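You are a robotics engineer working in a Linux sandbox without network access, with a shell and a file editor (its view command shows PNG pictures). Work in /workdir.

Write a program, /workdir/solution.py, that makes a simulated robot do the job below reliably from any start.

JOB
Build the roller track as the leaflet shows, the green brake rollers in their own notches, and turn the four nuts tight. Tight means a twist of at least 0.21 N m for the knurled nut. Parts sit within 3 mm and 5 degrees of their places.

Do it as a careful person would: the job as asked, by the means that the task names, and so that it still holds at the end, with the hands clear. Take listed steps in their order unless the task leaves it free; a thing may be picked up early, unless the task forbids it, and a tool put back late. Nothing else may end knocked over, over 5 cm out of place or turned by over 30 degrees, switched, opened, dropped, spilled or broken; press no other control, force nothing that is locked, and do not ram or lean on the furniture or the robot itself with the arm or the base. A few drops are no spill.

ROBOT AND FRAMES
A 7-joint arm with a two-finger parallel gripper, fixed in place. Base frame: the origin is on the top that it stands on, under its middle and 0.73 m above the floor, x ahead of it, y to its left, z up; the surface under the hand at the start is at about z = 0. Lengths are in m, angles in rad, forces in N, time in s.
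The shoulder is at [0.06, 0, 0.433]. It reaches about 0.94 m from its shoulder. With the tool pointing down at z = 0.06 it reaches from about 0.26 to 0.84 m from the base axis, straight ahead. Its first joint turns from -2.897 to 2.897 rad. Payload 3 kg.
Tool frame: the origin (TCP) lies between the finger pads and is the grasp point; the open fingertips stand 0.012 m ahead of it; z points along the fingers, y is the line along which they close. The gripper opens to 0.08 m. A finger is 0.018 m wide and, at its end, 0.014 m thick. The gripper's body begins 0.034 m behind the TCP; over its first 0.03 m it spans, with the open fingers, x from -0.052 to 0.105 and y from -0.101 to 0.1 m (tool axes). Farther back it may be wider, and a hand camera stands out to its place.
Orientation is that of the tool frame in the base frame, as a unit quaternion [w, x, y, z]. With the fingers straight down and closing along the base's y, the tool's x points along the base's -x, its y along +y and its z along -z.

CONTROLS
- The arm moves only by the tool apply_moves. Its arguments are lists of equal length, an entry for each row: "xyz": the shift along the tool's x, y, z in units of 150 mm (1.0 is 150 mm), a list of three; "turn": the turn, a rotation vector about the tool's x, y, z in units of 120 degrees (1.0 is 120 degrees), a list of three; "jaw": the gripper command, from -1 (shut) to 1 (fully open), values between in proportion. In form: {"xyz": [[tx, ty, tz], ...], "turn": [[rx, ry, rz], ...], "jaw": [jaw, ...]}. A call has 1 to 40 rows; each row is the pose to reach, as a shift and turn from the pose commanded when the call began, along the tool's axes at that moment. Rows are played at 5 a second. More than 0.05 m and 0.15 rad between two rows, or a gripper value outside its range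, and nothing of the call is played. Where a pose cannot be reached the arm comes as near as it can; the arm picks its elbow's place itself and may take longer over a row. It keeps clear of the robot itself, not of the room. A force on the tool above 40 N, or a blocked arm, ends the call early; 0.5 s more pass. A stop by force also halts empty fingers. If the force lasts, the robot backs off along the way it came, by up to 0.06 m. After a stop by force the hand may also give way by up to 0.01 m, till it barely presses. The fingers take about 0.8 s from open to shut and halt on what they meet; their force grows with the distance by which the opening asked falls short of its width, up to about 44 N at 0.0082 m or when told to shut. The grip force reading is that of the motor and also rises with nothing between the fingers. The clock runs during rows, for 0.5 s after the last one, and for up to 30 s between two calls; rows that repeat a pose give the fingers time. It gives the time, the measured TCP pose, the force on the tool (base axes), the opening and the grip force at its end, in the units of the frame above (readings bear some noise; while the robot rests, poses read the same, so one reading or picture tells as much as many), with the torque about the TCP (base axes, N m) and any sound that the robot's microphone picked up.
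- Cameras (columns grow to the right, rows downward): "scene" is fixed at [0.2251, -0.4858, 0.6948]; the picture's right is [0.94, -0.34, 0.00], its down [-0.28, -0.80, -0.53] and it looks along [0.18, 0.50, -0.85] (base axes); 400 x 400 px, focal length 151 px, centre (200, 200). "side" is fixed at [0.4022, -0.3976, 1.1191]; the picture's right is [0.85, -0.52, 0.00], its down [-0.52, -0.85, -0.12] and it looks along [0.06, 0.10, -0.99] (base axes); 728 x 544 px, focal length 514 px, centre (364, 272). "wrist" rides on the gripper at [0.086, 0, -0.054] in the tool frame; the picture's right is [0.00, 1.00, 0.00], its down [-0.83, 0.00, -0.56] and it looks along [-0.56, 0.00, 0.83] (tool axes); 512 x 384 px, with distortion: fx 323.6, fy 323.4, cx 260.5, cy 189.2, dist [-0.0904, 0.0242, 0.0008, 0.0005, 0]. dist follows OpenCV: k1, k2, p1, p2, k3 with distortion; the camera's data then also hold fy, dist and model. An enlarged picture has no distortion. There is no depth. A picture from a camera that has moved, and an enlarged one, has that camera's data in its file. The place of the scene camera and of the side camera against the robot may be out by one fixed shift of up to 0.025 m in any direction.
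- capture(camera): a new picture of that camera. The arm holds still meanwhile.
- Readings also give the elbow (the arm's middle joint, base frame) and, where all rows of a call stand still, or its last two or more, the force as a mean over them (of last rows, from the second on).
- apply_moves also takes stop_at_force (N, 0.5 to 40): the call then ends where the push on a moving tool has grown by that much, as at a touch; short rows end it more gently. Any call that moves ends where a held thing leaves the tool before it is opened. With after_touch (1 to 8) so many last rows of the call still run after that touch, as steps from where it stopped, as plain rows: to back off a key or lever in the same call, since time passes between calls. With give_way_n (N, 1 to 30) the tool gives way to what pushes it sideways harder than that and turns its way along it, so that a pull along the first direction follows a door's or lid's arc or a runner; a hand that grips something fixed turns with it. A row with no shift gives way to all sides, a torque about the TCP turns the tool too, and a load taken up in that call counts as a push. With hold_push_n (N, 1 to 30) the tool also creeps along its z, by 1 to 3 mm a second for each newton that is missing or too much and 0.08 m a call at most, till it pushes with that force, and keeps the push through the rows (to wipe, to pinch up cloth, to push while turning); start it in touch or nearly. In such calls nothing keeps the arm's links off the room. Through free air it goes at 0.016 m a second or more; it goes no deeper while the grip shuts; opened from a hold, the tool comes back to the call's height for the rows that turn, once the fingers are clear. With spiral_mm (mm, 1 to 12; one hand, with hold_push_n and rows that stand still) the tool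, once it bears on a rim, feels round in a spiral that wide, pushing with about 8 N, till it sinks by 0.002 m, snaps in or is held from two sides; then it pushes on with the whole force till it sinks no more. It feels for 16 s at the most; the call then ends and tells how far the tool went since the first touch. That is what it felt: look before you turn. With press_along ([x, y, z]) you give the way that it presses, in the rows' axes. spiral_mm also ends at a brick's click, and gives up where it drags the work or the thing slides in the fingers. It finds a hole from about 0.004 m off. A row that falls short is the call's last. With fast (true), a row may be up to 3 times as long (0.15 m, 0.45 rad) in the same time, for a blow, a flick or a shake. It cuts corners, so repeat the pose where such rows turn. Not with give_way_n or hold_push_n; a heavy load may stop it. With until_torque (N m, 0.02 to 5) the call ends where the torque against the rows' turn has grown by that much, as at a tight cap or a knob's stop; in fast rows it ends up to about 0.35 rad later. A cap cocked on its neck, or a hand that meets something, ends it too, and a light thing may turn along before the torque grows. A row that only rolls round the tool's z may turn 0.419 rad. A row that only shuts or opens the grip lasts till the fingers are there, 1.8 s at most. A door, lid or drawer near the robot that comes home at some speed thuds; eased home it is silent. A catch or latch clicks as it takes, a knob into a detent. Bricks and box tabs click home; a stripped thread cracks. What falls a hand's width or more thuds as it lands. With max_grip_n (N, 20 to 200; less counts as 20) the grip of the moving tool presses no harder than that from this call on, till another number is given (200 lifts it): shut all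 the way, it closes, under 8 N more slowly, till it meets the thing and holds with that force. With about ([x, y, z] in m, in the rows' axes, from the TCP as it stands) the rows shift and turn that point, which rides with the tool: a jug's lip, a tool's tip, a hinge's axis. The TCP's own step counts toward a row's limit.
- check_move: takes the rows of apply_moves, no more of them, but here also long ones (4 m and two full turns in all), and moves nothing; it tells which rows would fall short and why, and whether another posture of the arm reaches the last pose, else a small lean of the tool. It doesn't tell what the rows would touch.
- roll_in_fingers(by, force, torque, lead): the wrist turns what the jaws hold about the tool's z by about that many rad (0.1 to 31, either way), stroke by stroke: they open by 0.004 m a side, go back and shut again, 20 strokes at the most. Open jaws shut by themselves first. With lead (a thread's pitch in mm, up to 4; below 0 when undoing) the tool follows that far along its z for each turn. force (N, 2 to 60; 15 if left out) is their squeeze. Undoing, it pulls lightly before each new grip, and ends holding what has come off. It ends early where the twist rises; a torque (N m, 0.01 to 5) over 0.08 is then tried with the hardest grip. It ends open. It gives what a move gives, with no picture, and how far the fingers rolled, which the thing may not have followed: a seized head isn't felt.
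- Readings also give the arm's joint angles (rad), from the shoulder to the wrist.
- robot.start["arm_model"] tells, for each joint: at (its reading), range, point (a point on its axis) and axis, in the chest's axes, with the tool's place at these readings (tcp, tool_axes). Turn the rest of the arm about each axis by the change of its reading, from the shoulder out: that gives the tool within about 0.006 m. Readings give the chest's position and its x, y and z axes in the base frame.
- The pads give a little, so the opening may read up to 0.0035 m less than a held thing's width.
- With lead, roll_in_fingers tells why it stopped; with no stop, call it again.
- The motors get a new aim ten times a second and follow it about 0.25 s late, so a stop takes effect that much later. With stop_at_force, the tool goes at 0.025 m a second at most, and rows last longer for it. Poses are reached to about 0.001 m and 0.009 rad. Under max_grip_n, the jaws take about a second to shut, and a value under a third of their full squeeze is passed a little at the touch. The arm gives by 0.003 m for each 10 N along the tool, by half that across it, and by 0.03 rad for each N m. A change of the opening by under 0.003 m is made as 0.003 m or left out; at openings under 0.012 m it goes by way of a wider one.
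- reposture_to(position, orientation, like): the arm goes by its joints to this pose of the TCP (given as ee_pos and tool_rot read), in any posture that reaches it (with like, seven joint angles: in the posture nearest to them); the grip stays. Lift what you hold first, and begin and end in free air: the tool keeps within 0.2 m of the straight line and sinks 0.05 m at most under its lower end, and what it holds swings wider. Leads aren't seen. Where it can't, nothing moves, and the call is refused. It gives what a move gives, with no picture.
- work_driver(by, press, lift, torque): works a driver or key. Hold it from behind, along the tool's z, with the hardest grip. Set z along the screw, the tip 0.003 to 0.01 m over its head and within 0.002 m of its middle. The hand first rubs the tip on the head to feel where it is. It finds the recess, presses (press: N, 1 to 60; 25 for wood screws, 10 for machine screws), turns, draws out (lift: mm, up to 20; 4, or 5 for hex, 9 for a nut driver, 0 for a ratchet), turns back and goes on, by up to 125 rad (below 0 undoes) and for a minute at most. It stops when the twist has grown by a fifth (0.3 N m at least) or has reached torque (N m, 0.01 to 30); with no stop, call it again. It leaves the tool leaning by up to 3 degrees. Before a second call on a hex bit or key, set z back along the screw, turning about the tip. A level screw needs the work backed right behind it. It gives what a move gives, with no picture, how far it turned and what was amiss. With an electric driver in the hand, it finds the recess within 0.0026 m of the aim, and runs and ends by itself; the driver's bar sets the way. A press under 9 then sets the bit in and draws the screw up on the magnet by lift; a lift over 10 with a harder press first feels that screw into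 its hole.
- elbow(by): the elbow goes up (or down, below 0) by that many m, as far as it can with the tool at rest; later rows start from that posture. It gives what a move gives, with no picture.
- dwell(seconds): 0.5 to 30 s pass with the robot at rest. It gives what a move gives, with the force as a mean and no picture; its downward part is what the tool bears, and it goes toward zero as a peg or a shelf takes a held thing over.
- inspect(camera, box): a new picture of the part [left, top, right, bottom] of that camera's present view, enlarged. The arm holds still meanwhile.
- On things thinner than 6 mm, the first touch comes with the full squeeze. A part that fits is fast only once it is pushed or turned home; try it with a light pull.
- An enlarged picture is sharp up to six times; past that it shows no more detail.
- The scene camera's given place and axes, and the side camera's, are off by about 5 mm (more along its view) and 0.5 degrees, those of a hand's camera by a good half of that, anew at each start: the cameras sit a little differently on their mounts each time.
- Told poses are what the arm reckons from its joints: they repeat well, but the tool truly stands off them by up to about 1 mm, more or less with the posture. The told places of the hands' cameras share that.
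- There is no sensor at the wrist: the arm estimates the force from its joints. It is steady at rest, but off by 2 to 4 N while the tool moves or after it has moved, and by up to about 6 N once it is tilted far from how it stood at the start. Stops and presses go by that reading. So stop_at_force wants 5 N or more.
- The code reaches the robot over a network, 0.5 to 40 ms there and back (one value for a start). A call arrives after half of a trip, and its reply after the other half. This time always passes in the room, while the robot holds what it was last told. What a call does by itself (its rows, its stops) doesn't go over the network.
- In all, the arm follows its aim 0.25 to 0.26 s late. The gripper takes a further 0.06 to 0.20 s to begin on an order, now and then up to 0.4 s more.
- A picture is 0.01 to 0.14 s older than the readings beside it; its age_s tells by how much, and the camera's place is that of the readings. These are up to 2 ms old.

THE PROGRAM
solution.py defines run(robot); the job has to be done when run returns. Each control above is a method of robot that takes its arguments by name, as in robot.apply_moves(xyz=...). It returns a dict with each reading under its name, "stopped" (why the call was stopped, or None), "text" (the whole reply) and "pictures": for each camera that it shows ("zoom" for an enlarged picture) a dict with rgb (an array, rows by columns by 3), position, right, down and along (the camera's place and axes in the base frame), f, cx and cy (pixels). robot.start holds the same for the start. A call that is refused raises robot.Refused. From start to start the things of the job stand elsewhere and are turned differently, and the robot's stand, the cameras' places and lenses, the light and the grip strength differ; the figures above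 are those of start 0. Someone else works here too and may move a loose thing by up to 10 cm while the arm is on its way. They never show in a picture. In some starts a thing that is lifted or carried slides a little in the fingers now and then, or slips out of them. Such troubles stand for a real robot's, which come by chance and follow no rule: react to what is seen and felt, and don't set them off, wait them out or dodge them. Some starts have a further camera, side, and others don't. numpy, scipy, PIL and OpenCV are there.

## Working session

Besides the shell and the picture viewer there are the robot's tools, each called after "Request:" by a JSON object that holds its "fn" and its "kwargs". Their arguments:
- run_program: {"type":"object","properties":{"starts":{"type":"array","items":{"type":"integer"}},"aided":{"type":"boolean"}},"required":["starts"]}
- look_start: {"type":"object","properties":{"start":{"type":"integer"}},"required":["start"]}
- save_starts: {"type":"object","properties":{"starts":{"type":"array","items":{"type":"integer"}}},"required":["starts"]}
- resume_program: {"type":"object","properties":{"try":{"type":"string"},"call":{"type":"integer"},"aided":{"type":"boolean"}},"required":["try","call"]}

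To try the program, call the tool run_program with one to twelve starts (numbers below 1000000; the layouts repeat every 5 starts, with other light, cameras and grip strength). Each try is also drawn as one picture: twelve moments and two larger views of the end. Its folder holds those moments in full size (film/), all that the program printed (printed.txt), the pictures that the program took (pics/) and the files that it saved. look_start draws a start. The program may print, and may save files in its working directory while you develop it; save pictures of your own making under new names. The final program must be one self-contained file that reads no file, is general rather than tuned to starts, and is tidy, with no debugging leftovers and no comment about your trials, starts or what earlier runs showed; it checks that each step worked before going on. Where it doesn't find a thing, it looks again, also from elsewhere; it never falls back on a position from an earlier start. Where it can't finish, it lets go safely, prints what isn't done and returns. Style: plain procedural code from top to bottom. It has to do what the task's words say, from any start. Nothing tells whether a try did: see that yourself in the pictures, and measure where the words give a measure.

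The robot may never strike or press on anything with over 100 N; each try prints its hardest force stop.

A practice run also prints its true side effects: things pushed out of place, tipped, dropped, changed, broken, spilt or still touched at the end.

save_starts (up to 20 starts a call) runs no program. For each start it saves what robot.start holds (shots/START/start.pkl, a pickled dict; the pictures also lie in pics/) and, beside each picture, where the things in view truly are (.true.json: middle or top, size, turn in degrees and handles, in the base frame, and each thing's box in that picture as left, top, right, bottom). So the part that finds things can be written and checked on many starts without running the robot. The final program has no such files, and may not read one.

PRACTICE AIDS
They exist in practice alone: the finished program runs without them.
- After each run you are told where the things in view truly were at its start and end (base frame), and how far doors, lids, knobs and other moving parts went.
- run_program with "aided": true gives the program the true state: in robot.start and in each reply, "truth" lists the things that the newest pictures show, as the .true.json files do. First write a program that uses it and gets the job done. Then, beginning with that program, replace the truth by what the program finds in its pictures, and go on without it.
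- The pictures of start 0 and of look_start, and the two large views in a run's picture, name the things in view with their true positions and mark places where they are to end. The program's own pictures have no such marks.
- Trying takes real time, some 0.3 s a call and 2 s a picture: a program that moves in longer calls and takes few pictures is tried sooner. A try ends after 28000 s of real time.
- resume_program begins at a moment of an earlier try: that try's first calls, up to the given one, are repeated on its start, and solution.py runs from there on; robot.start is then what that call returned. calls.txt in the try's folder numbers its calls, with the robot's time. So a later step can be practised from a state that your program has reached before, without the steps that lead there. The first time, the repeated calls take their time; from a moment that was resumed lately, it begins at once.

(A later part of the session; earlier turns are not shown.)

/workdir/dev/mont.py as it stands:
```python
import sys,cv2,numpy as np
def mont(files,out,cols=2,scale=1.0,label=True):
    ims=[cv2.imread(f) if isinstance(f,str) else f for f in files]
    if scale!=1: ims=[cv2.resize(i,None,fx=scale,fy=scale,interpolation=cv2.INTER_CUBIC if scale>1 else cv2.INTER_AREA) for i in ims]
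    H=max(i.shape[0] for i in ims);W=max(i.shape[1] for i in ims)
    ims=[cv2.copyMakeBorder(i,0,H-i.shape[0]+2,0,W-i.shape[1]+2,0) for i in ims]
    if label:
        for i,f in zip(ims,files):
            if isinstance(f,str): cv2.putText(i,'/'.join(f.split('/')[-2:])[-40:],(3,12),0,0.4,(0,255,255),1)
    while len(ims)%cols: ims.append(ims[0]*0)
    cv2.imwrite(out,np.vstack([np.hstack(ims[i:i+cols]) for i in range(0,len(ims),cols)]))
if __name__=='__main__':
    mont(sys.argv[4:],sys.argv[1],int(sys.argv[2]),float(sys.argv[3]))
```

```bash
cd /workdir; sed -n 1,300p dev/p4_job.py
```

```text
# ---------------------------------------------------------------- finding things

# Views of the bench: the point looked at (along the frame and behind it), the distance and the tilt.
NEAR_VIEWS = [(0.33, -0.07, 0.4, 0.45), (0, -0.05, 0.45, 0.45), (-0.3, -0.05, 0.33, 0), (-0.46, -0.1, 0.33, 0)]
FAR_VIEWS = [(-0.37, -0.3, 0.42, 0.45), (0, -0.35, 0.42, 0.45), (0.25, -0.28, 0.4, 0.45), (0, 0.05, 0.3, 0.2)]


def on_bench(along, back, height=0.0):
    return apply(bench(), (along, back, height))


def look_at(robot, target, away, yaw, tilt=0.0):
    """A picture of a target, from as near to the place asked for as the leaflet and the arm's reach allow."""
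    tool = viewpoint(target, away, yaw, tilt)
    while clearance(apply(tool, HAND), leaflet()) < 0.015:
        tool = pose(-0.005 * bench()[:3, 1]) @ tool
    travel(robot, within_reach(tool))
    untwist(robot)
    return look(robot)


def frames_in(view):
    return [raised(between(*guess), -0.02) for guess in guesses(view, FRAME, 0.02, [])]


def find_frame(robot):
    """Finds the frame and, from several sides of it, calibrates the hand camera."""
    hints = [T[:3, 3] for T in frames_in(look(robot, 'scene'))]
    sweep = [np.array([np.cos(a), np.sin(a), 0]) * 0.55 for a in (-0.4, -1.0, 0.2, 0.8)]
    sides = ((0.08, 0.3, -2.3, 0.3), (-0.05, 0.24, -QUARTER, 0), (0.1, 0.22, 0, 0), (-0.11, 0.22, 0, 0))
    for place in hints + sweep:
        tool = within_reach(viewpoint(place, 0.45, QUARTER, 0.45))
        move(robot, *[raised(T, max(0.0, 0.38 - T[2, 3])) for T in (now['tool'], tool)])
        views = [look(robot)]
        for rough in frames_in(views[0]):
            now['frame'], agreement = fit(views[:1], FRAME, rough, (0.03, 0.03, 0.01, 0, 0, 0.1))
            if agreement < 0.5:
                continue
            now['ahead'] = heading(now['frame']) % np.pi - QUARTER
            now['ahead'] += np.pi if now['ahead'] < YAWS[1] - np.pi else 0
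            for along, away, turn, tilt in sides:
                views.append(look_at(robot, on_bench(along, 0, 0.03), away, now['ahead'] + turn, tilt))
            flips = [level((*now['frame'][:2, 3], 0), heading(now['frame']) + turn) for turn in (0, np.pi)]
            best = max(flips, key=lambda T: calibrate(views, T)[1])
            now['frame'], agreement = calibrate(views, best)
            if agreement > 0.8:
                return True
            now['mount'] = np.eye(4)
            break
    return False


def read_leaflet(robot):
    """The notches of the green rollers, counted from the end stop."""
    for along, back, away, turn in ((0, 0.23, 0.42, 0), (0.15, 0.2, 0.36, 0.2), (-0.15, 0.2, 0.36, -0.2), (0.3, 0.3, 0.5, -0.5)):
        view = look_at(robot, on_bench(along, back, 0.12), away, now['ahead'] + turn)
        for uv in drawings(view)[:4]:
            notches = read_drawing(look_closer(robot, view, uv))
            if notches:
                return notches
    return None


def survey(robot):
    """Looks over the bench for the loose parts."""
    for along, back, away, tilt in NEAR_VIEWS:
        take_stock(look_at(robot, on_bench(along, back), away, now['ahead'], tilt), [STEEL, GREEN, STOP, RAIL, NUT])


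def loose(part):
    return [T for kind, T in now['loose'] if kind is part]


def forget(part, T):
    now['loose'] = [(kind, U) for kind, U in now['loose'] if kind is not part or not overlap(part, T, U)]


def next_of(part):
    """The loose part to fetch next: from the frame outward, those near the robot late and fallen ones last."""
    def rank(T):
        return not at_rest(part, T), distance(T, now['frame']) - 0.5 * norm(T[:2, 3] - SHOULDER[:2])
    return min(loose(part), key=rank)


def turned_for_hand(part, T, liked):
    """Of the poses that look the same for a part, the one that the hand takes best, facing near liked."""
    turns = [liked - heading(T)] if part is NUT else [0, np.pi]
    options = [T @ level((0, 0, 0), turn) for turn in turns]
    return min(options, key=lambda U: abs(heading(U) - liked) + (0 if YAWS[0] < heading(U) < YAWS[1] else 9))


def overlook(robot, part, T, side=None):
    """A picture of a whole part from above its near end and to one side of it."""
    liked = now['ahead'] - (0 if part is NUT else 0.7)
    T = level(T[:3, 3], liked if part is NUT else liked + (heading(T) - liked + QUARTER) % np.pi - QUARTER)
    if side is None:
        to_frame, to_robot = np.sign(apply(inv(T), [now['frame'][:3, 3], SHOULDER])[:, 1])
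        side = -0.05 * to_frame if part is RAIL else 0.09 * to_frame if part is STOP else -0.04 * to_robot
    eye = apply(T, (-part['size'][0] / 2 - 0.045, side, max(0.18, 0.6 * part['size'][0])))
    return look_at(robot, eye, 0, np.clip(heading(T), *YAWS))


def locate(robot, part, hint):
    """The pose of a part that lies near the hint as it was laid out, and a close picture of it."""
    for _ in range(3):
        view = overlook(robot, part, hint)
        forget(part, hint)
        known = loose(part)
        take_stock(view, [part])
        new = [T for T in loose(part) if not any(overlap(part, T, U) for U in known)]
        if not new:
            break
        found = min(new, key=lambda T: distance(T, hint))
        if distance(found, hint) < 0.025 and in_sight(view, ends(part, found)):
            forget(part, found)
            return found, [view]
        hint = found
    return None, None


def examine(robot, part, hint):
    """The pose of a part that may lie anyhow near the hint, and pictures of it from above and from both sides."""
    length = part['size'][0]
    for _ in range(3):
        views = [overlook(robot, part, hint, side * (0.055 + 0.1 * length)) for side in (-1, 0, 1)]
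        found = detect_astray(views, part, hint, 0.05 + length / 4, 0.45)
        if not found:
            break
        end_shows = any(in_sight(view, end[None]) for view in views for end in ends(part, found[0]))
        if distance(found[0], hint) < 0.04 and end_shows:
            return found[0], views
        hint = found[0]
    return None, None


def search(robot, part, hint):
    """Like examine, for a part that has fallen or been moved: looks round the hint, then all over the bench."""
    hint = level((*hint[:2, 3], np.median(part['heights'])))
    aims = [(hint[:3, 3], 0.28 + part['size'][0] / 2, now['ahead'] + turn, 0) for turn in (0, -1.2)]
    aims += [(on_bench(along, back), away, now['ahead'], tilt) for along, back, away, tilt in NEAR_VIEWS + FAR_VIEWS]
    for aim_at in aims:
        sightings = detect_astray([look_at(robot, *aim_at)], part, hint, 1.5, 0.35)[:3]
        for sighting in sorted(sightings, key=lambda T: distance(T, hint)):
            found, views = examine(robot, part, sighting)
            if found is not None:
                return found, views
    return None, None


# ---------------------------------------------------------------- picking up and setting down

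def in_fingers(part, held):
    """A held part's pose in the tool's axes, centred and squared by the fingers."""
    axis = held[:3, 2] if part is NUT else held[:3, 0] * -np.sign(held[0, 0])
    pitch = np.arctan2(-axis[0], -axis[2]) if part is NUT else np.arctan2(axis[2], -axis[0])
    return pose(held[:3, 3] * (1, 0, 1)) @ DOWN @ pose(turn=(0, pitch, 0))


def upright_tilt(held):
    """The hand's tilt that brings a held nut as near to upright as it can, and the nut's tilt then."""
    pitch = np.arctan2(-held[0, 2], -held[2, 2])
    tilt = np.clip(-pitch, -0.5, 0.8)
    return tilt, abs(pitch + tilt)


def nut_grips(T):
    """The ways to take a nut; steep ones reach in under the robot's stand, or turn a fallen nut over."""
    turns = np.radians(np.arange(0, 360, 5 if abs(T[2, 2]) > 0.95 else 180))
    for yaw, tilt in itertools.product(np.arctan2(T[1, 2], T[0, 2]) + turns, both_ways(0.15, 0.3, 0.4, 0.5, 0.6) + [0.7, 0.8]):
        for short in (0.004, 0.008, 0.0105) if abs(tilt) > 0.2 else [0]:
            place = apply(level(T[:3, 3], yaw), (short * np.sign(tilt), 0, NUT['rise'] + 0.004 * abs(tilt)))
            tool = hand(place, yaw, tilt)
            yield 2 * abs(tilt) + 50 * short + 6 * max(0.3, upright_tilt(inv(tool) @ T)[1]), tool, NUT['size'][1]


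def stop_grips(T):
    """The ways to take the end stop: by its faces, which the closing fingers turn square, or else by its edges."""
    for turn, tilt in itertools.product((0, np.pi), both_ways(0.15, 0.3)):
        for lean in both_ways(0.2, 0.4, 0.55, 0.7, 0.8, 0.9):
            top = T @ level((0, 0, 0.0235), turn) @ pose(turn=(lean, 0, 0))
            tool = top @ hand((0, 0, 0.012 - 0.0095 * np.cos(lean)), 0, tilt)
            yield abs(lean) + 2 * abs(tilt) + 2 * (1 + tool[2, 2]), tool, STOP['size'][1] + 0.02 * abs(np.sin(lean))
        for shift in both_ways(0.02, 0.04):
            flat = T @ level((shift, 0, 0), turn) @ pose(turn=(QUARTER, 0, 0))
            for face in (flat, flat @ pose(turn=(0, np.pi, 0))):
                yield 3 + 2 * abs(tilt) + 3 * abs(shift), face @ hand((0, 0, 0.0093), 0, tilt), 0.066


def long_grips(part, T):
    """The ways to take a rail, also off its middle, or a roller, also at a slant."""
    leans, tilts, shifts, lifts = [0], [0], both_ways(0.02, 0.036, 0.05, 0.07), (0, 0.003)
    if is_roller(part):
        leans, tilts = both_ways(0.12, 0.25, 0.38, 0.46, 0.54), both_ways(0.12, 0.2, 0.28)
        shifts, lifts = [0], (0, 0.004, 0.0065)
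    for turn, lean, tilt, shift, lift in itertools.product((0, np.pi), leans, tilts, shifts, lifts):
        tool = T @ level((shift, 0, lift), turn) @ pose(turn=(lean, 0, 0)) @ hand((0, 0, part['rise']), 0, tilt)
        yield abs(lean) + 2 * abs(tilt) + 3 * abs(shift) + 7000 * lift ** 2, tool, part['size'][1]


def room_for(tool, opening, around):
    """How far the hand stays from these obstacles."""
    around = near(tool, around, 0.15) + BENCH_TOP
    fingers = dots(finger_solids(opening), 0.008)
    return min(clearance(apply(tool, HAND), around) - 0.002, clearance(apply(tool, fingers), around))


def park(robot):
    """Goes up in front of the frame, where the arm's joints are far from their ends."""
    travel(robot, within_reach(hand(on_bench(0, -0.12, 0.25), now['ahead'] - QUARTER)))


def handiest(robot, options, around):
    """Of (cost, tool's pose, width) options, the best that has room and can be reached, and the opening for it."""
    options = [option for option in options if YAWS[0] < facing(option[1]) < YAWS[1] and option[1][2, 2] < -0.6]
    ranked, rooms = [], {}
    for k, (cost, tool, width) in enumerate(options):
        cost += strain(tool) + 0.05 * abs(facing(tool) - now['ahead'] + 0.4)
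        for spare, room in itertools.product((0.012, 0.007, 0.004), (0.002, 0, -0.003)):
            ranked.append((cost + 0.0006 / spare - 60 * room, k, width + spare, room))
    for _ in range(2):
        refused = set()
        for _, k, opening, room in sorted(ranked):
            tool = options[k][1]
            if k in refused or len(refused) > 150:
                continue
            if (k, opening) not in rooms:
                rooms[k, opening] = room_for(tool, opening, around + STAND)
            if rooms[k, opening] > room:
                if reachable(robot, backed(tool, 0.035), tool):
                    return tool, opening
                refused.add(k)
        if refused:
            park(robot)
    return None, None


def drag_clear(robot, part, T):
    """Presses the shut fingers on a part that cannot be gripped, and drags it a little toward open ground."""
    body, around = apply(T, dots(part['solids'], 0.01)), obstacles()
    top = T[:3, 3] + (0, 0, np.ptp(part['solids'][0], axis=0).min() / 2 + 0.012)
    turns = np.arange(0, 2 * np.pi, np.pi / 8)
    options = [(abs(tilt), hand(top, heading(T) + turn, tilt), 0) for turn in turns for tilt in both_ways(0.3, 0.6)]
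    goal = handiest(robot, options, around)[0]
    ways = [apply(level((0, 0, 0), heading(T) + turn), (0.03, 0, 0)) for turn in turns]
    way = max(ways, key=lambda way: sum(np.minimum(gaps(body + way * k, around + STAND).min(0), 0.02).mean() for k in (0.5, 1)))
    jaws(robot, 0)
    if goal is not None and travel(robot, raised(goal, 0.035)):
        lower(robot, goal[2, 3] - 0.006, step=0.003)
        move(robot, *[now['tool']] * 4, pose(way) @ now['tool'], step=0.003, **pressing_down(8))
        move(robot, over(now['tool']), step=0.015)


def pick(robot, part, expected, views):
    """Takes a located part, after a last look from just above it; tells whether the fingers have it."""
    around = obstacles()
    options = nut_grips(expected) if part is NUT else stop_grips(expected) if part is STOP else long_grips(part, expected)
    goal, opening = handiest(robot, options, around)
    if goal is None:
        if not nest_round(part, expected):
            drag_clear(robot, part, expected)
        return False
    hover = next((by for by in (0.035, 0.05) if room_for(backed(goal, by), 0.08, around) > 0.002), 0.07)
    if not travel(robot, backed(goal, hover)):
        return False
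    if span(goal) > 0.68:
        note(robot.elbow(by=0.1))
    if at_rest(part, expected):
        start = level((*expected[:2, 3], part['rest']), heading(expected))
        T, agreement = fit([look(robot)], part, start, np.multiply(part['play'], (1, 1, 0, 1, 0, 1)), around, 0.006)
    else:
        T, agreement = fit(views + [look(robot)], part, expected, part['stray'], around, 0.004)
        T = supported(part, T)
    if agreement < (0.35 if distance(T, expected) < 0.004 else 0.6):
        return False
    goal = pose(T[:3, 3] - expected[:3, 3]) @ goal if part is NUT else T @ inv(expected) @ goal
    jaws(robot, opening)
    settle(robot, backed(goal, 0.03))
    deeper = max(0.0, (inv(goal) @ T)[2, 3] - part['rise']) if is_roller(part) else 0.0
    move(robot, backed(goal, -deeper), step=0.004, stop_at_force=9)
    if distance(now['tool'], backed(goal, -deeper)) < 0.004 + deeper:
        jaws(robot, 0)
        held = inv(now['tool']) @ T
        now['held'] = dict(part=part, pose=held if now['width'] > 0.05 else in_fingers(part, held))
        if holding():
            move(robot, raised(now['tool'], 0.012), backed(raised(now['tool'], 0.012), 0.02))
        if holding():
            return True
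        now['held'] = None
        jaws(robot, max(opening, now['width'] + 0.006))
    move(robot, backed(now['tool'], hover))
    return False


def let_go(robot):
    """Opens the fingers just enough, and draws them straight out."""
    part = now['held']['part']
    jaws(robot, max(part['size'][1], now['width']) + (0.004 if is_roller(part) else 0.009))
    now['held'] = None
```

```bash
cd /workdir; sed -n 301,600p dev/p4_job.py
```

```text
    move(robot, backed(now['tool'], 0.03), step=0.015)
    jaws(robot, 0.08)


def resting_places():
    """The ways to set the held part down: into an empty nest, or upright on the free bench where the rails lay.

    The end stop, if held by its edges, is laid on the last two rollers, its top edge standing out for a finger.
    """
    part, held, width = now['held']['part'], now['held']['pose'], now['width']
    if width > 0.05:
        flat = now['frame'] @ level((NOTCHES[-1] + 0.009, 0, 0.053)) @ pose(turn=(0, -QUARTER, 0))
        yield from ((0, flat @ level((0, 0, 0), side * QUARTER) @ inv(held), width) for side in SIDES)
        return
    body, around = dots(part['solids'], 0.01), obstacles()
    turns = np.arange(0, 2 * np.pi, np.pi / 4 if part is NUT else np.pi)
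    for kind, T in now['nests'] + now['loose']:
        T, usable = level((*T[:2, 3], kind['rest']), heading(T)), at_rest(kind, T)
        if usable and part['nest'] and kind['size'] == part['size'] and not any(overlap(part, T, U) for U in loose(kind)):
            yield from ((0, T @ level((0, 0, 0), turn) @ inv(held), width) for turn in turns)
        if usable and kind is RAIL:
            for along, across, turn in itertools.product(both_ways(0.06, 0.12), both_ways(0.025, 0.05), turns):
                tool = hand(apply(T, (along, across, 0)), heading(T) + turn, upright_tilt(held)[0])
                tool = raised(tool, -apply(tool @ held, np.vstack(part['solids']))[:, 2].min())
                if clearance(apply(tool @ held, body), around) > 0.03:
                    yield 1 + abs(np.sin(turn)) + abs(norm(tool[:2, 3]) - 0.55) + 4 * abs(across), tool, width


def set_down(robot):
    """Sets the held part down where it can be gripped anew, and tells where it is left."""
    part = now['held']['part']
    goal = handiest(robot, resting_places(), obstacles())[0]
    if goal is None:
        goal = raised(now['tool'], -now['tool'][2, 3])
    elif travel(robot, raised(goal, part['entry'] + 0.01)) and holding():
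        settle(robot, raised(goal, part['entry'] + 0.01))
    if holding():
        lower(robot, goal[2, 3] - 0.003, step=0.002)
    place = now['tool'] @ now['held']['pose']
    let_go(robot)
    return place


def roll_over(robot):
    """Rolls the rail under the hand over one edge, with a fingertip pressed on its top near that edge."""
    jaws(robot, 0.045)
    edge = level((*now['tool'][:2, 3], 0), facing(now['tool'])) @ pose((0, 0.009, 0))
    tips = [apply(edge @ pose(turn=(-turn, 0, 0)), (0, -0.0035, 0.02)) for turn in np.linspace(0, 1.2, 13)]
    arc = [hand(tip, heading(edge)) @ pose((0, -now['width'] / 2, -0.01)) for tip in tips]
    if settle(robot, raised(arc[0], 0.008)):
        move(robot, *arc, step=0.002)
    jaws(robot, 0.06)
    move(robot, raised(now['tool'], 0.04), step=0.015)


# ---------------------------------------------------------------- putting in

def see_held(view):
    """Measures how the held part has slid or swung in the fingers."""
    part = now['held']['part']
    expected = now['tool'] @ now['held']['pose']
    for sunk, pitch in itertools.product((0, 0.01), both_ways(0.15, 0.3)):
        T, agreement = fit([view], part, raised(expected, -sunk) @ pose(turn=(0, pitch, 0)), part['slide'], slack=0.008)
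        if agreement > 0.55:
            shift, turn = difference(expected, T)
            if max(norm(shift), 0.06 * norm(turn)) > part['blur']:
                now['held']['pose'] = inv(now['tool']) @ T
            return


def aim(view, seat):
    """The tool's pose that puts the held part into its seat, by a picture of both."""
    see_held(view)
    held = now['held']
    in_front = obstacles()[len(FRAME['solids']):] + blocks(now['tool'] @ held['pose'], held['part']['solids'])
    frame, agreement = fit([view], FRAME, now['frame'], (0.0002, 0.0002, 0, 0, 0, 0.0003), in_front, 0.002)
    return (frame if agreement > 0.6 else now['frame']) @ seat @ inv(held['pose'])


def feel_in(robot, part, height):
    """Presses lightly and feels round for the seat; a rail with one end on its stud swings about that end."""
    if part is not RAIL or now['tool'][2, 3] > height + 0.025:
        move(robot, now['tool'], now['tool'], spiral_mm=3 if part is RAIL else 6, **pressing_down(12))
    if part is RAIL and holding() and now['tool'][2, 3] > height + part['drop']:
        see_held(look(robot))
        holes = apply(now['tool'] @ now['held']['pose'], [mark.mean(0) for mark, _ in part['marks']])
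        pivot = holes[holes[:, 2].argmin()]
        turns = np.repeat([1, 2, 1, 0, -1, -2, -1, 0], 3) * 0.009
        move(robot, *[level(pivot, turn) @ pose(-pivot) @ now['tool'] for turn in turns], **pressing_down(12))


def insert(robot, seat):
    """Carries the held part to a seat, given in the frame's axes, and lowers it in."""
    part = now['held']['part']
    liked = now['ahead'] - (QUARTER if part is RAIL else 0)
    seat = inv(now['frame']) @ turned_for_hand(part, now['frame'] @ seat, liked)
    for _ in range(3 if part is RAIL else 2):
        if not travel(robot, within_reach(over(now['frame'] @ seat @ inv(now['held']['pose'])))) or not holding():
            return False
        goal = aim(look(robot), seat)
        above = raised(goal, part['entry'] + 0.004)
        if not move(robot, above, step=0.005, stop_at_force=15) and settle(robot, above):
            lower(robot, goal[2, 3] - part['drop'] - 0.002)
            if holding() and now['tool'][2, 3] > goal[2, 3] + part['drop']:
                feel_in(robot, part, goal[2, 3])
            off = now['tool'][:3, 3] - goal[:3, 3]
            square = part is NUT or abs(facing(now['tool']) - facing(goal)) < 0.025
            if holding() and abs(off[2]) < part['drop'] and norm(off[:2]) < 0.006 and square:
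                return True
        if not holding():
            return False
        if move(robot, raised(now['tool'], above[2, 3] - now['tool'][2, 3]), step=0.004, stop_at_force=20) and part is NUT:
            return holding()
    return False


def sits_right(robot, part, seat):
    """Checks in a picture, and failing that from farther off, that a part lies in its seat."""
    goal = now['frame'] @ seat
    play = (0.0005, 0.0005, 0.005, 0, 0, 0) if part is NUT else (0 if part is RAIL else 0.003, 0.003, 0.003, 0, 0.03, 0.03)
    others = [block for block in obstacles() if part is not NUT or clearance(goal[None, :3, 3], [block]) > 0]
    for afar in (part is STOP, True):
        view = overlook(robot, part, goal) if afar else look(robot)
        T, agreement = fit([view], dict(part, tint=None) if part is NUT else part, goal, play, others, 0.003)
        shift, turn = difference(goal, T)
        if agreement > 0.5 and np.abs(shift).max() < (0.0025 if part is NUT else 0.004) and norm(turn) < 0.05:
            return True
    return False


def stroke_at(seat):
    """The hand's headings at both ends of a stroke; beside the end stop the fingers have room to one side only."""
    along, across = seat[:2, 3]
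    if along < 0:
        return now['ahead'] + SWING, now['ahead'] - SWING
    middle = now['ahead'] - np.sign(across) * (SWING / 2 + 0.05)
    return middle + SWING / 2, middle - SWING / 2


def spin(robot, stroke):
    """One quick stroke with a light grip, for a nut that still runs freely."""
    turns = np.linspace(0, stroke, 2 + int(stroke / 0.4)).tolist()
    rows = [(turn, 0.023) for turn in turns + turns[-1:]] + [(turn, 0.036) for turn in turns[::-1] + turns[:1]]
    note(robot.apply_moves(xyz=[[0, 0, 0]] * len(rows), jaw=[jaw_for(opening) for _, opening in rows],
                           turn=[[0, 0, turn / np.radians(120)] for turn, _ in rows]))


def tighten(robot, seat):
    """Runs a nut down its stud till the twist has twice risen past what is asked, then turns it with the full grip.

    Tells whether the fingers found a nut there, and whether the twist was felt.
    """
    first, last = stroke_at(seat)
    start = hand(apply(now['frame'] @ seat, (0, 0, 0.008)), first)
    now['held'] = None
    jaws(robot, 0.036)
    felt = 0
    for turned in np.arange(0, 80, first - last):
        move(robot, start)
        if distance(now['tool'], start) > 0.002:
            settle(robot, start)
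        if distance(now['tool'], start) > 0.004:
            continue
        if turned < 0.77 * 2 * np.pi * THREAD / PITCH:
            spin(robot, first - last)
            continue
        reply = note(robot.roll_in_fingers(by=first - last, force=20, torque=1.1 * TIGHT, lead=1000 * PITCH))
        felt += 'twist' in (reply['stopped'] or '')
        if felt == 2 or now['width'] < 0.02:
            break
    move(robot, start)
    settle(robot, start)
    jaws(robot, 0)
    there = now['width'] > 0.02
    if there:
        move(robot, *[now['tool'] @ pose(turn=(0, 0, turn)) for turn in np.linspace(0.04, 0.4, 10)])
    jaws(robot, 0.036)
    move(robot, raised(now['tool'], 0.03), step=0.015)
    jaws(robot, 0.08)
    return there, felt == 2


def find(robot, part, lost):
    """The pose of the part to fetch, and pictures of it: the one that was lost at a place, or else the next."""
    found, views = search(robot, part, lost) if lost is not None else (None, None)
    if found is not None:
        return found, views
    hint = now['frame']
    for _ in range(6):
        if found is None and loose(part):
            hint = next_of(part)
            found, views = locate(robot, part, hint)
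    if found is None and lost is None:
        found, views = search(robot, part, hint)
    if found is not None and at_rest(part, found):
        now['nests'].append((part, found))
    return found, views


def install(robot, part, seat):
    """Fetches a part of this kind and fits it; what is lost on the way is looked for and fetched again."""
    goal, lost = now['frame'] @ seat, None
    for attempt in range(12):
        now['held'] = None
        jaws(robot, 0.08)
        lost, views = find(robot, part, lost)
        if lost is None:
            return False
        if not pick(robot, part, lost, views):
            if attempt % 4 == 3:
                now['loose'].append((part, lost))
                lost = None
            continue
        on_side = part is RAIL and now['width'] < 0.0184
        steep = part is NUT and now['held']['pose'][2, 2] > -0.98
        flat = now['width'] > 0.05
        if on_side or steep or flat or not insert(robot, raised(seat, THREAD if part is NUT else 0)):
            lost = set_down(robot) if holding() else now['tool'] @ now['held']['pose']
            if on_side and lost[2, 3] < 0.013:
                roll_over(robot)
            continue
        lost = goal
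        if part is NUT:
            there, tight = tighten(robot, seat)
            if there:
                seated = sits_right(robot, part, seat)
                now['placed'].append((part, goal))
                return tight and seated
        else:
            let_go(robot)
            if sits_right(robot, part, seat):
                now['placed'].append((part, goal))
                return True
    return False


# ---------------------------------------------------------------- the job

def steps(greens):
    """The leaflet's steps, each a list of parts with their seats in the frame's axes."""
    order = range(8) if max(greens) >= 3 else range(7, -1, -1)
    rollers = [(GREEN if k in greens else STEEL, level((NOTCHES[k], 0, 0.036), QUARTER)) for k in order]
    stop = [(STOP, level((SLOT, 0, 0.049), QUARTER))]
    rails = [(RAIL, level((0, s * 0.081, WALL_TOP + 0.009))) for s in SIDES]
    rails.sort(key=lambda rail: -(inv(bench()) @ now['frame'] @ rail[1])[1, 3])
    nuts = [(NUT, level((x, y, 0.071))) for x, y in STUDS]
    return [rollers + stop, rails, nuts]


def build(robot):
    """Does the job, and tells what is left undone."""
    if not find_frame(robot):
        return ['everything, as the frame was not found']
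    greens = read_leaflet(robot)
    if greens is None:
        return ['everything, as the leaflet could not be read']
    survey(robot)
    undone = []
    for step in steps(greens):
        blocked = bool(undone)
        undone += [part['name'] for part, seat in step if blocked or not install(robot, part, seat)]
    park(robot)
    return undone


def run(robot):
    note(robot.start)
    now['shapes'] = {camera: shot['rgb'].shape[:2] for camera, shot in robot.start['pictures'].items()}
    try:
        undone = build(robot)
    except robot.Refused as refusal:
        undone = [f'all that follows a refused call ({refusal})']
        if holding():
            set_down(robot)
    print('Not done: ' + ', '.join(undone) if undone else 'The track is built and its nuts are tight.')
```

```bash
cd /workdir; cat dev/dbg.py; cat dev/off.py; cat dev/sub.py; cat lg; cat dev/show.py; ls runs | tail -30; df -h . | tail -1
```

```text
# ================================================================ DEV ONLY
import pickle, base64, time, traceback
np.set_printoptions(precision=4, suppress=True, linewidth=170)
PARTS = {p['name']: p for p in (STEEL, GREEN, STOP, RAIL, NUT)}
D = dict(n=0, calls=0, clock=0, truth={}, log=open('log.txt', 'w'), depth=0, t0=time.time())
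def desc(T): return None if T is None else np.r_[T[:3,3]*1e3,np.degrees(Rotation.from_matrix(T[:3,:3]).as_euler('ZYX'))].round(1).tolist()
def log(*a): print(f"[{D['calls']:4d} {D['clock']:6.1f}]", ' ' * D['depth'], *a, file=D['log'], flush=True)
def freeze(o):
    if isinstance(o, dict):
        if 'solids' in o: return ('PART', o['name'])
        return {k: freeze(v) for k, v in o.items() if k != 'reply'}
    if isinstance(o, (list, tuple)): return type(o)(freeze(v) for v in o)
    return o
def thaw(o):
    if isinstance(o, tuple) and len(o) == 2 and isinstance(o[0], str) and o[0] == 'PART': return PARTS[o[1]]
    if isinstance(o, dict): return {k: thaw(v) for k, v in o.items()}
    if isinstance(o, (list, tuple)): return type(o)(thaw(v) for v in o)
    return o
def brief(o):
    if isinstance(o, np.ndarray): return str(desc(o)) if o.shape == (4, 4) else str(o.round(4).tolist()) if o.size < 8 else 'arr'
    if isinstance(o, dict): return o['name'] if 'solids' in o else f"view{o.get('n')}" if 'tone' in o else 'dict'
    if isinstance(o, (list, tuple)): return '(' + ', '.join(brief(v) for v in o[:8]) + ')'
    if isinstance(o, (float, np.floating)): return f'{o:.4g}'
    return '' if isinstance(o, Spy) else str(o)
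class Spy:
    def __init__(s, robot): s.r = robot; s.start = robot.start; s.Refused = robot.Refused
    def __getattr__(s, name):
        def call(**kw):
            try: r = getattr(s.r, name)(**kw)
            except s.Refused as e: log('REFUSED', name, str(e)[:200]); raise
            D['calls'] += 1
            if name == 'check_move' and 'short' in r['text']: log('check', len(kw['xyz']), r['text'][:400].replace('\n', ' '))
            if 'left the tool' in str(r.get('stopped')): print(D['calls'], 'DROP', now['held'] and now['held']['part']['name'], r['ee_pos'])
            D['calls'] += 0; D['clock'] = r.get('clock', D['clock']); D['reply'] = r
            if 'joint angles' in r and abs(r['joint angles'][4]) > D.get('j5', (0,))[0]: D['j5'] = (abs(r['joint angles'][4]), D['calls'])
            if r.get('truth') is not None: D['truth'] = r['truth']
            if name in ('apply_moves', 'roll_in_fingers', 'reposture_to', 'dwell', 'elbow'):
                opts = {k: v for k, v in kw.items() if k not in ('xyz', 'turn', 'jaw')}
                snd = [l for l in r['text'].split('\n') if 'sound' in l.lower() or 'heard' in l.lower()]
                w, x, y, z = r['tool_rot']; T = pose(r['ee_pos'], Rotation.from_quat([x, y, z, w]).as_rotvec())
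                log('.', name[:5], len(kw.get('xyz', [])), opts or '', desc(T @ DOWN), 'w', r['width'], 'F', r['ft_force'], 'q', np.round(r['joint angles'], 1).tolist() if len(kw.get('xyz', [])) > 4 or name != 'apply_moves' else '', r['stopped'] or '', r.get('fingers rolled', ''), *snd)
            return r
        return call
_as_view = as_view
def as_view(shot, camera):
    v = _as_view(shot, camera); D['n'] += 1; v['n'] = D['n']
    if now['held'] and D['truth']:
        H = now['tool'] @ now['held']['pose']
        t = min(D['truth'], key=lambda t: norm(np.array(t['centre']) - H[:3, 3]))
        log('truth held', t['name'], 'minus belief', ((np.array(t['centre']) - H[:3, 3]) * 1e3).round(1).tolist(), 'yaw', t['yaw'], 'tilt', t.get('tilt'))
    T = now['tool']; x, y, z, w = Rotation.from_matrix(T[:3, :3]).as_quat()
    pickle.dump(dict(shot, state=dict(ee_pos=T[:3, 3], tool_rot=[w, x, y, z], width=now['width']), truth=D['truth'], which=camera, now=freeze(now)), open(f"v{D['n']:03d}.pkl", 'wb'))
    log('view', D['n'], camera)
    return v
def trace(name):
    f = globals().get(name)
    if f is None: return
    def g(*a, **k):
        loud = name not in QUIET
        if name == 'install': pickle.dump(freeze(now), open(f"s{D['calls']:04d}.state", 'wb'))
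        if loud: log(name, brief(a))
        D['depth'] += 1
        try: r = f(*a, **k)
        finally: D['depth'] -= 1
        if name == 'take_stock': log('stock', brief(a), [(p['name'][:5], [int(round(v)) for v in desc(T)[:4]]) for p, T in now['loose'] if p in a[1]] if False else '; '.join(f"{p['name'][:5]} {[int(round(v)) for v in desc(T)[:4]]}" for p, T in now['loose'] if any(p is q for q in a[1])))
        elif name == 'fit':
            if D.get('stack', [''])[-1] not in ('detect', 'see_held', 'detect_astray'): log('fit', brief(a[:3]), '->', brief(r))
        elif name == 'see_held': log('held', desc(now['tool'] @ now['held']['pose']), 'in', desc(DOWN @ now['held']['pose']))
        elif name == 'handiest': log('handiest', r[0] is not None and desc(r[0] @ DOWN), r[1])
        elif name != 'detect': log('<-', name, brief(r))
        if name in SHOW and r is False: D['bad'] = D.get('bad', 0) + 1
        if D.get('bad', 0) > globals().get('MAXBAD', 6): D['bad'] = 0; raise RuntimeError('too many failures')
        if name in SHOW and not (r is True or (name == 'tighten' and all(r)) or name == 'read_leaflet'): print(f"{D['calls']} {name} {brief(a)[3:45]} -> {brief(r)[:30]}")
        return r
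    def h(*a, **k):
        st = D.setdefault('stack', [''])
        if name == 'fit': return g(*a, **k)
        st.append(name)
        try: return g(*a, **k)
        finally: st.pop()
    globals()[name] = h
QUIET = ('fit', 'take_stock', 'detect', 'calibrate', 'see_held', 'aim', 'settle', 'read_drawing', 'handiest')
SHOW = ('search', 'set_down', 'feel_in', 'find_frame', 'read_leaflet', 'install', 'pick', 'insert', 'tighten', 'sits_right')
for _n in 'find_frame read_leaflet read_drawing calibrate survey locate search examine detect_astray pick handiest aim insert feel_in set_down sits_right tighten install fit take_stock detect see_held'.split(): trace(_n)
_run = run
def run(robot):
    spy = Spy(robot)
    try:
        if 'trial' in globals(): trial(spy)
        else: _run(spy)
    except Exception:
        traceback.print_exc(file=D['log']); print(traceback.format_exc().strip().split('\n')[-1][:200])
    print('clock', D['clock'], 'calls', D['calls'], 'views', D['n'], 'real', round(time.time() - D['t0']), 'j5', D.get('j5'))
    D['log'].flush()
def begin(robot):
    note(robot.start); now['shapes'] = dict(wrist=(384, 512), scene=(400, 400))
    if 'STATE' in globals():
        now.update(thaw(pickle.loads(base64.b64decode(STATE)))); note(robot.start)
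import sys,pickle,time,glob
sys.path.insert(0,'/workdir/dev')
from mont import mont
for f in ('p1_geo','p2_see','p3_move','p4_job'):
    try: exec(open(f'/workdir/dev/{f}.py').read())
    except FileNotFoundError: pass
np.set_printoptions(precision=4,suppress=True,linewidth=170)
PARTS={p['name']:p for p in (STEEL,GREEN,STOP,RAIL,NUT)}
def thaw(o):
    if isinstance(o, tuple) and len(o) == 2 and isinstance(o[0], str) and o[0] == 'PART': return PARTS[o[1]]
    if isinstance(o, dict): return {k: thaw(v) for k, v in o.items()}
    if isinstance(o, (list, tuple)): return type(o)(thaw(v) for v in o)
    return o
def load(f,camera='wrist'):
    p=pickle.load(open(f,'rb'));st=p['state'];w,x,y,z=st['tool_rot']
    now['tool']=pose(st['ee_pos'],Rotation.from_quat([x,y,z,w]).as_rotvec());now['width']=st['width']
    if 'now' in p: now.update(thaw(p['now']))
    v=as_view(p,p.get('which',camera));v['truth']=p.get('truth');v['tool']=now['tool'];v['raw']=p
    return v
def canvas(v): return np.ascontiguousarray(np.clip(v['rgb'][...,::-1],0,255).astype(np.uint8))
def draw(im,v,part,T,col=(0,255,0),dots=False):
    for s in part['solids']+[m for m,_ in part['marks']]:
        h=silhouette(v,inv(v['camera'])@T,s)
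        if h is not None: cv2.polylines(im,[np.round(h[1]*8).astype(np.int32)],True,col,1,cv2.LINE_AA,3)
    if dots:
        P=edges(v,part,T,3,[])
        for u in P[1][P[3]]: cv2.circle(im,tuple(np.round(u*8).astype(int)),6,(0,0,255),-1,cv2.LINE_AA,3)
    return im
def desc(T): return np.r_[T[:3,3]*1e3,np.degrees(Rotation.from_matrix(T[:3,:3]).as_euler('ZYX'))].round(1)
def sub(path, pairs):
    s=open(path).read()
    for a,b in pairs:
        assert s.count(a)==1,(path,a,s.count(a))
        s=s.replace(a,b)
    open(path,'w').write(s)
#!/bin/bash
# lg run from to [width]
awk -v a=$2 -v b=$3 '{n=substr($0,2,4)+0; if (substr($0,1,1)=="[" && n>=a && n<=b) print}' /workdir/runs/$1*/log.txt | sed -e 's/, /,/g' -e 's/the force on the tool changed.*/TOUCH/' -e "s/{'stop_at_force': \([0-9]*\)}/s\1/" -e 's/  */ /g' -e "s/ q $//" | cut -c1-${4:-170}
"""show.py out cols scale run:view[,view] ... : draws logged views with the known things"""
from off import *
out=[]
for a in sys.argv[4:]:
    r,ns=a.split(':');d=glob.glob(f'/workdir/runs/{r}*')[0] if not r.startswith('/') else r
    for n in ns.split(','):
        plain=n.endswith('p');n=int(n.rstrip('p'))
        v=load(f'{d}/v{n:03d}.pkl');im=canvas(v)
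        try: nx=thaw(pickle.load(open(f'{d}/v{n+1:03d}.pkl','rb'))['now'])
        except FileNotFoundError: nx=now
        if not plain:
            for p,T in nx['loose']: draw(im,v,p,T,(0,255,0) if p is not GREEN else (255,255,0))
            for p,T in now['placed']: draw(im,v,p,T,(255,0,255))
            if now['held']: draw(im,v,now['held']['part'],v['tool']@(nx['held'] or now['held'])['pose'],(0,0,255))
        cv2.putText(im,f'{r}:{n}',(3,12),0,.45,(0,255,255),1);out.append(im)
mont(out,'/workdir/v/'+sys.argv[1],int(sys.argv[2]),float(sys.argv[3]))
033_start34
033_start35
033_start36
034_start0
035_start0
036_start0
037_start0
038_start1
038_start2
038_start3
038_start4
039_start1
039_start2
039_start3
039_start4
040_start2
041_start2
042_start0
042_start1
042_start2
042_start3
042_start4
043_start2
044_start1
045_start1
046_start1
047_start2
048_start2
049_start0
049_start3
/dev/vda        252G  5.3G   76G   7% /
```

```bash
cd /workdir/dev; cp -r . /tmp/dev_snapshot9 2>/dev/null; mkdir -p old9; cp p?_*.py old9/; python3 show.py a.png 3 0.9 049_start3:8p,10p,31p,32p,33p,34p; cat t_w.py
```

```text
# lays parts close to the frame's front wall, then lets install() recover them
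MAXBAD = 14
def trial(robot):
    begin(robot)
    find_frame(robot); survey(robot)
    todo = steps([1, 4])
    rng = np.random.default_rng(int(time.time() * 1000) % 100000)
    for (part, seat), half, x in ((todo[1][0], .01, 0.0), (todo[0][0], .013, .1), (todo[2][0], .013, -.1)):
        T, views = find(robot, part, None)
        if not pick(robot, part, T, views): print('no pick'); continue
        goal = hand(on_bench(x, -(.0918 + half + rng.uniform(.002, .006)), .061), now['ahead'] - QUARTER)
        travel(robot, goal); settle(robot, goal)
        let_go(robot)
        first = [goal]
        _find = find
        globals()['find'] = lambda robot, part, lost: _find(robot, part, first.pop() if first else lost)
        if part is NUT:
            for _ in range(4):
                jaws(robot, .08); goal, views = search(robot, part, goal)
                ok = goal is not None and pick(robot, part, goal, views)
                if ok or goal is None: break
        else: ok = install(robot, part, seat if part is RAIL else todo[0][2][1] if False else seat)
        globals()['find'] = _find
        print(D['calls'], part['name'], ok)
        if part is RAIL and ok:   # take it off again, so that the roller can go in
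            _, T = now['placed'].pop()
            if pick(robot, RAIL, T, [overlook(robot, RAIL, T)]): now['loose'].append((RAIL, set_down(robot)))
trace('drag_clear')
SHOW = ('drag_clear',)
```

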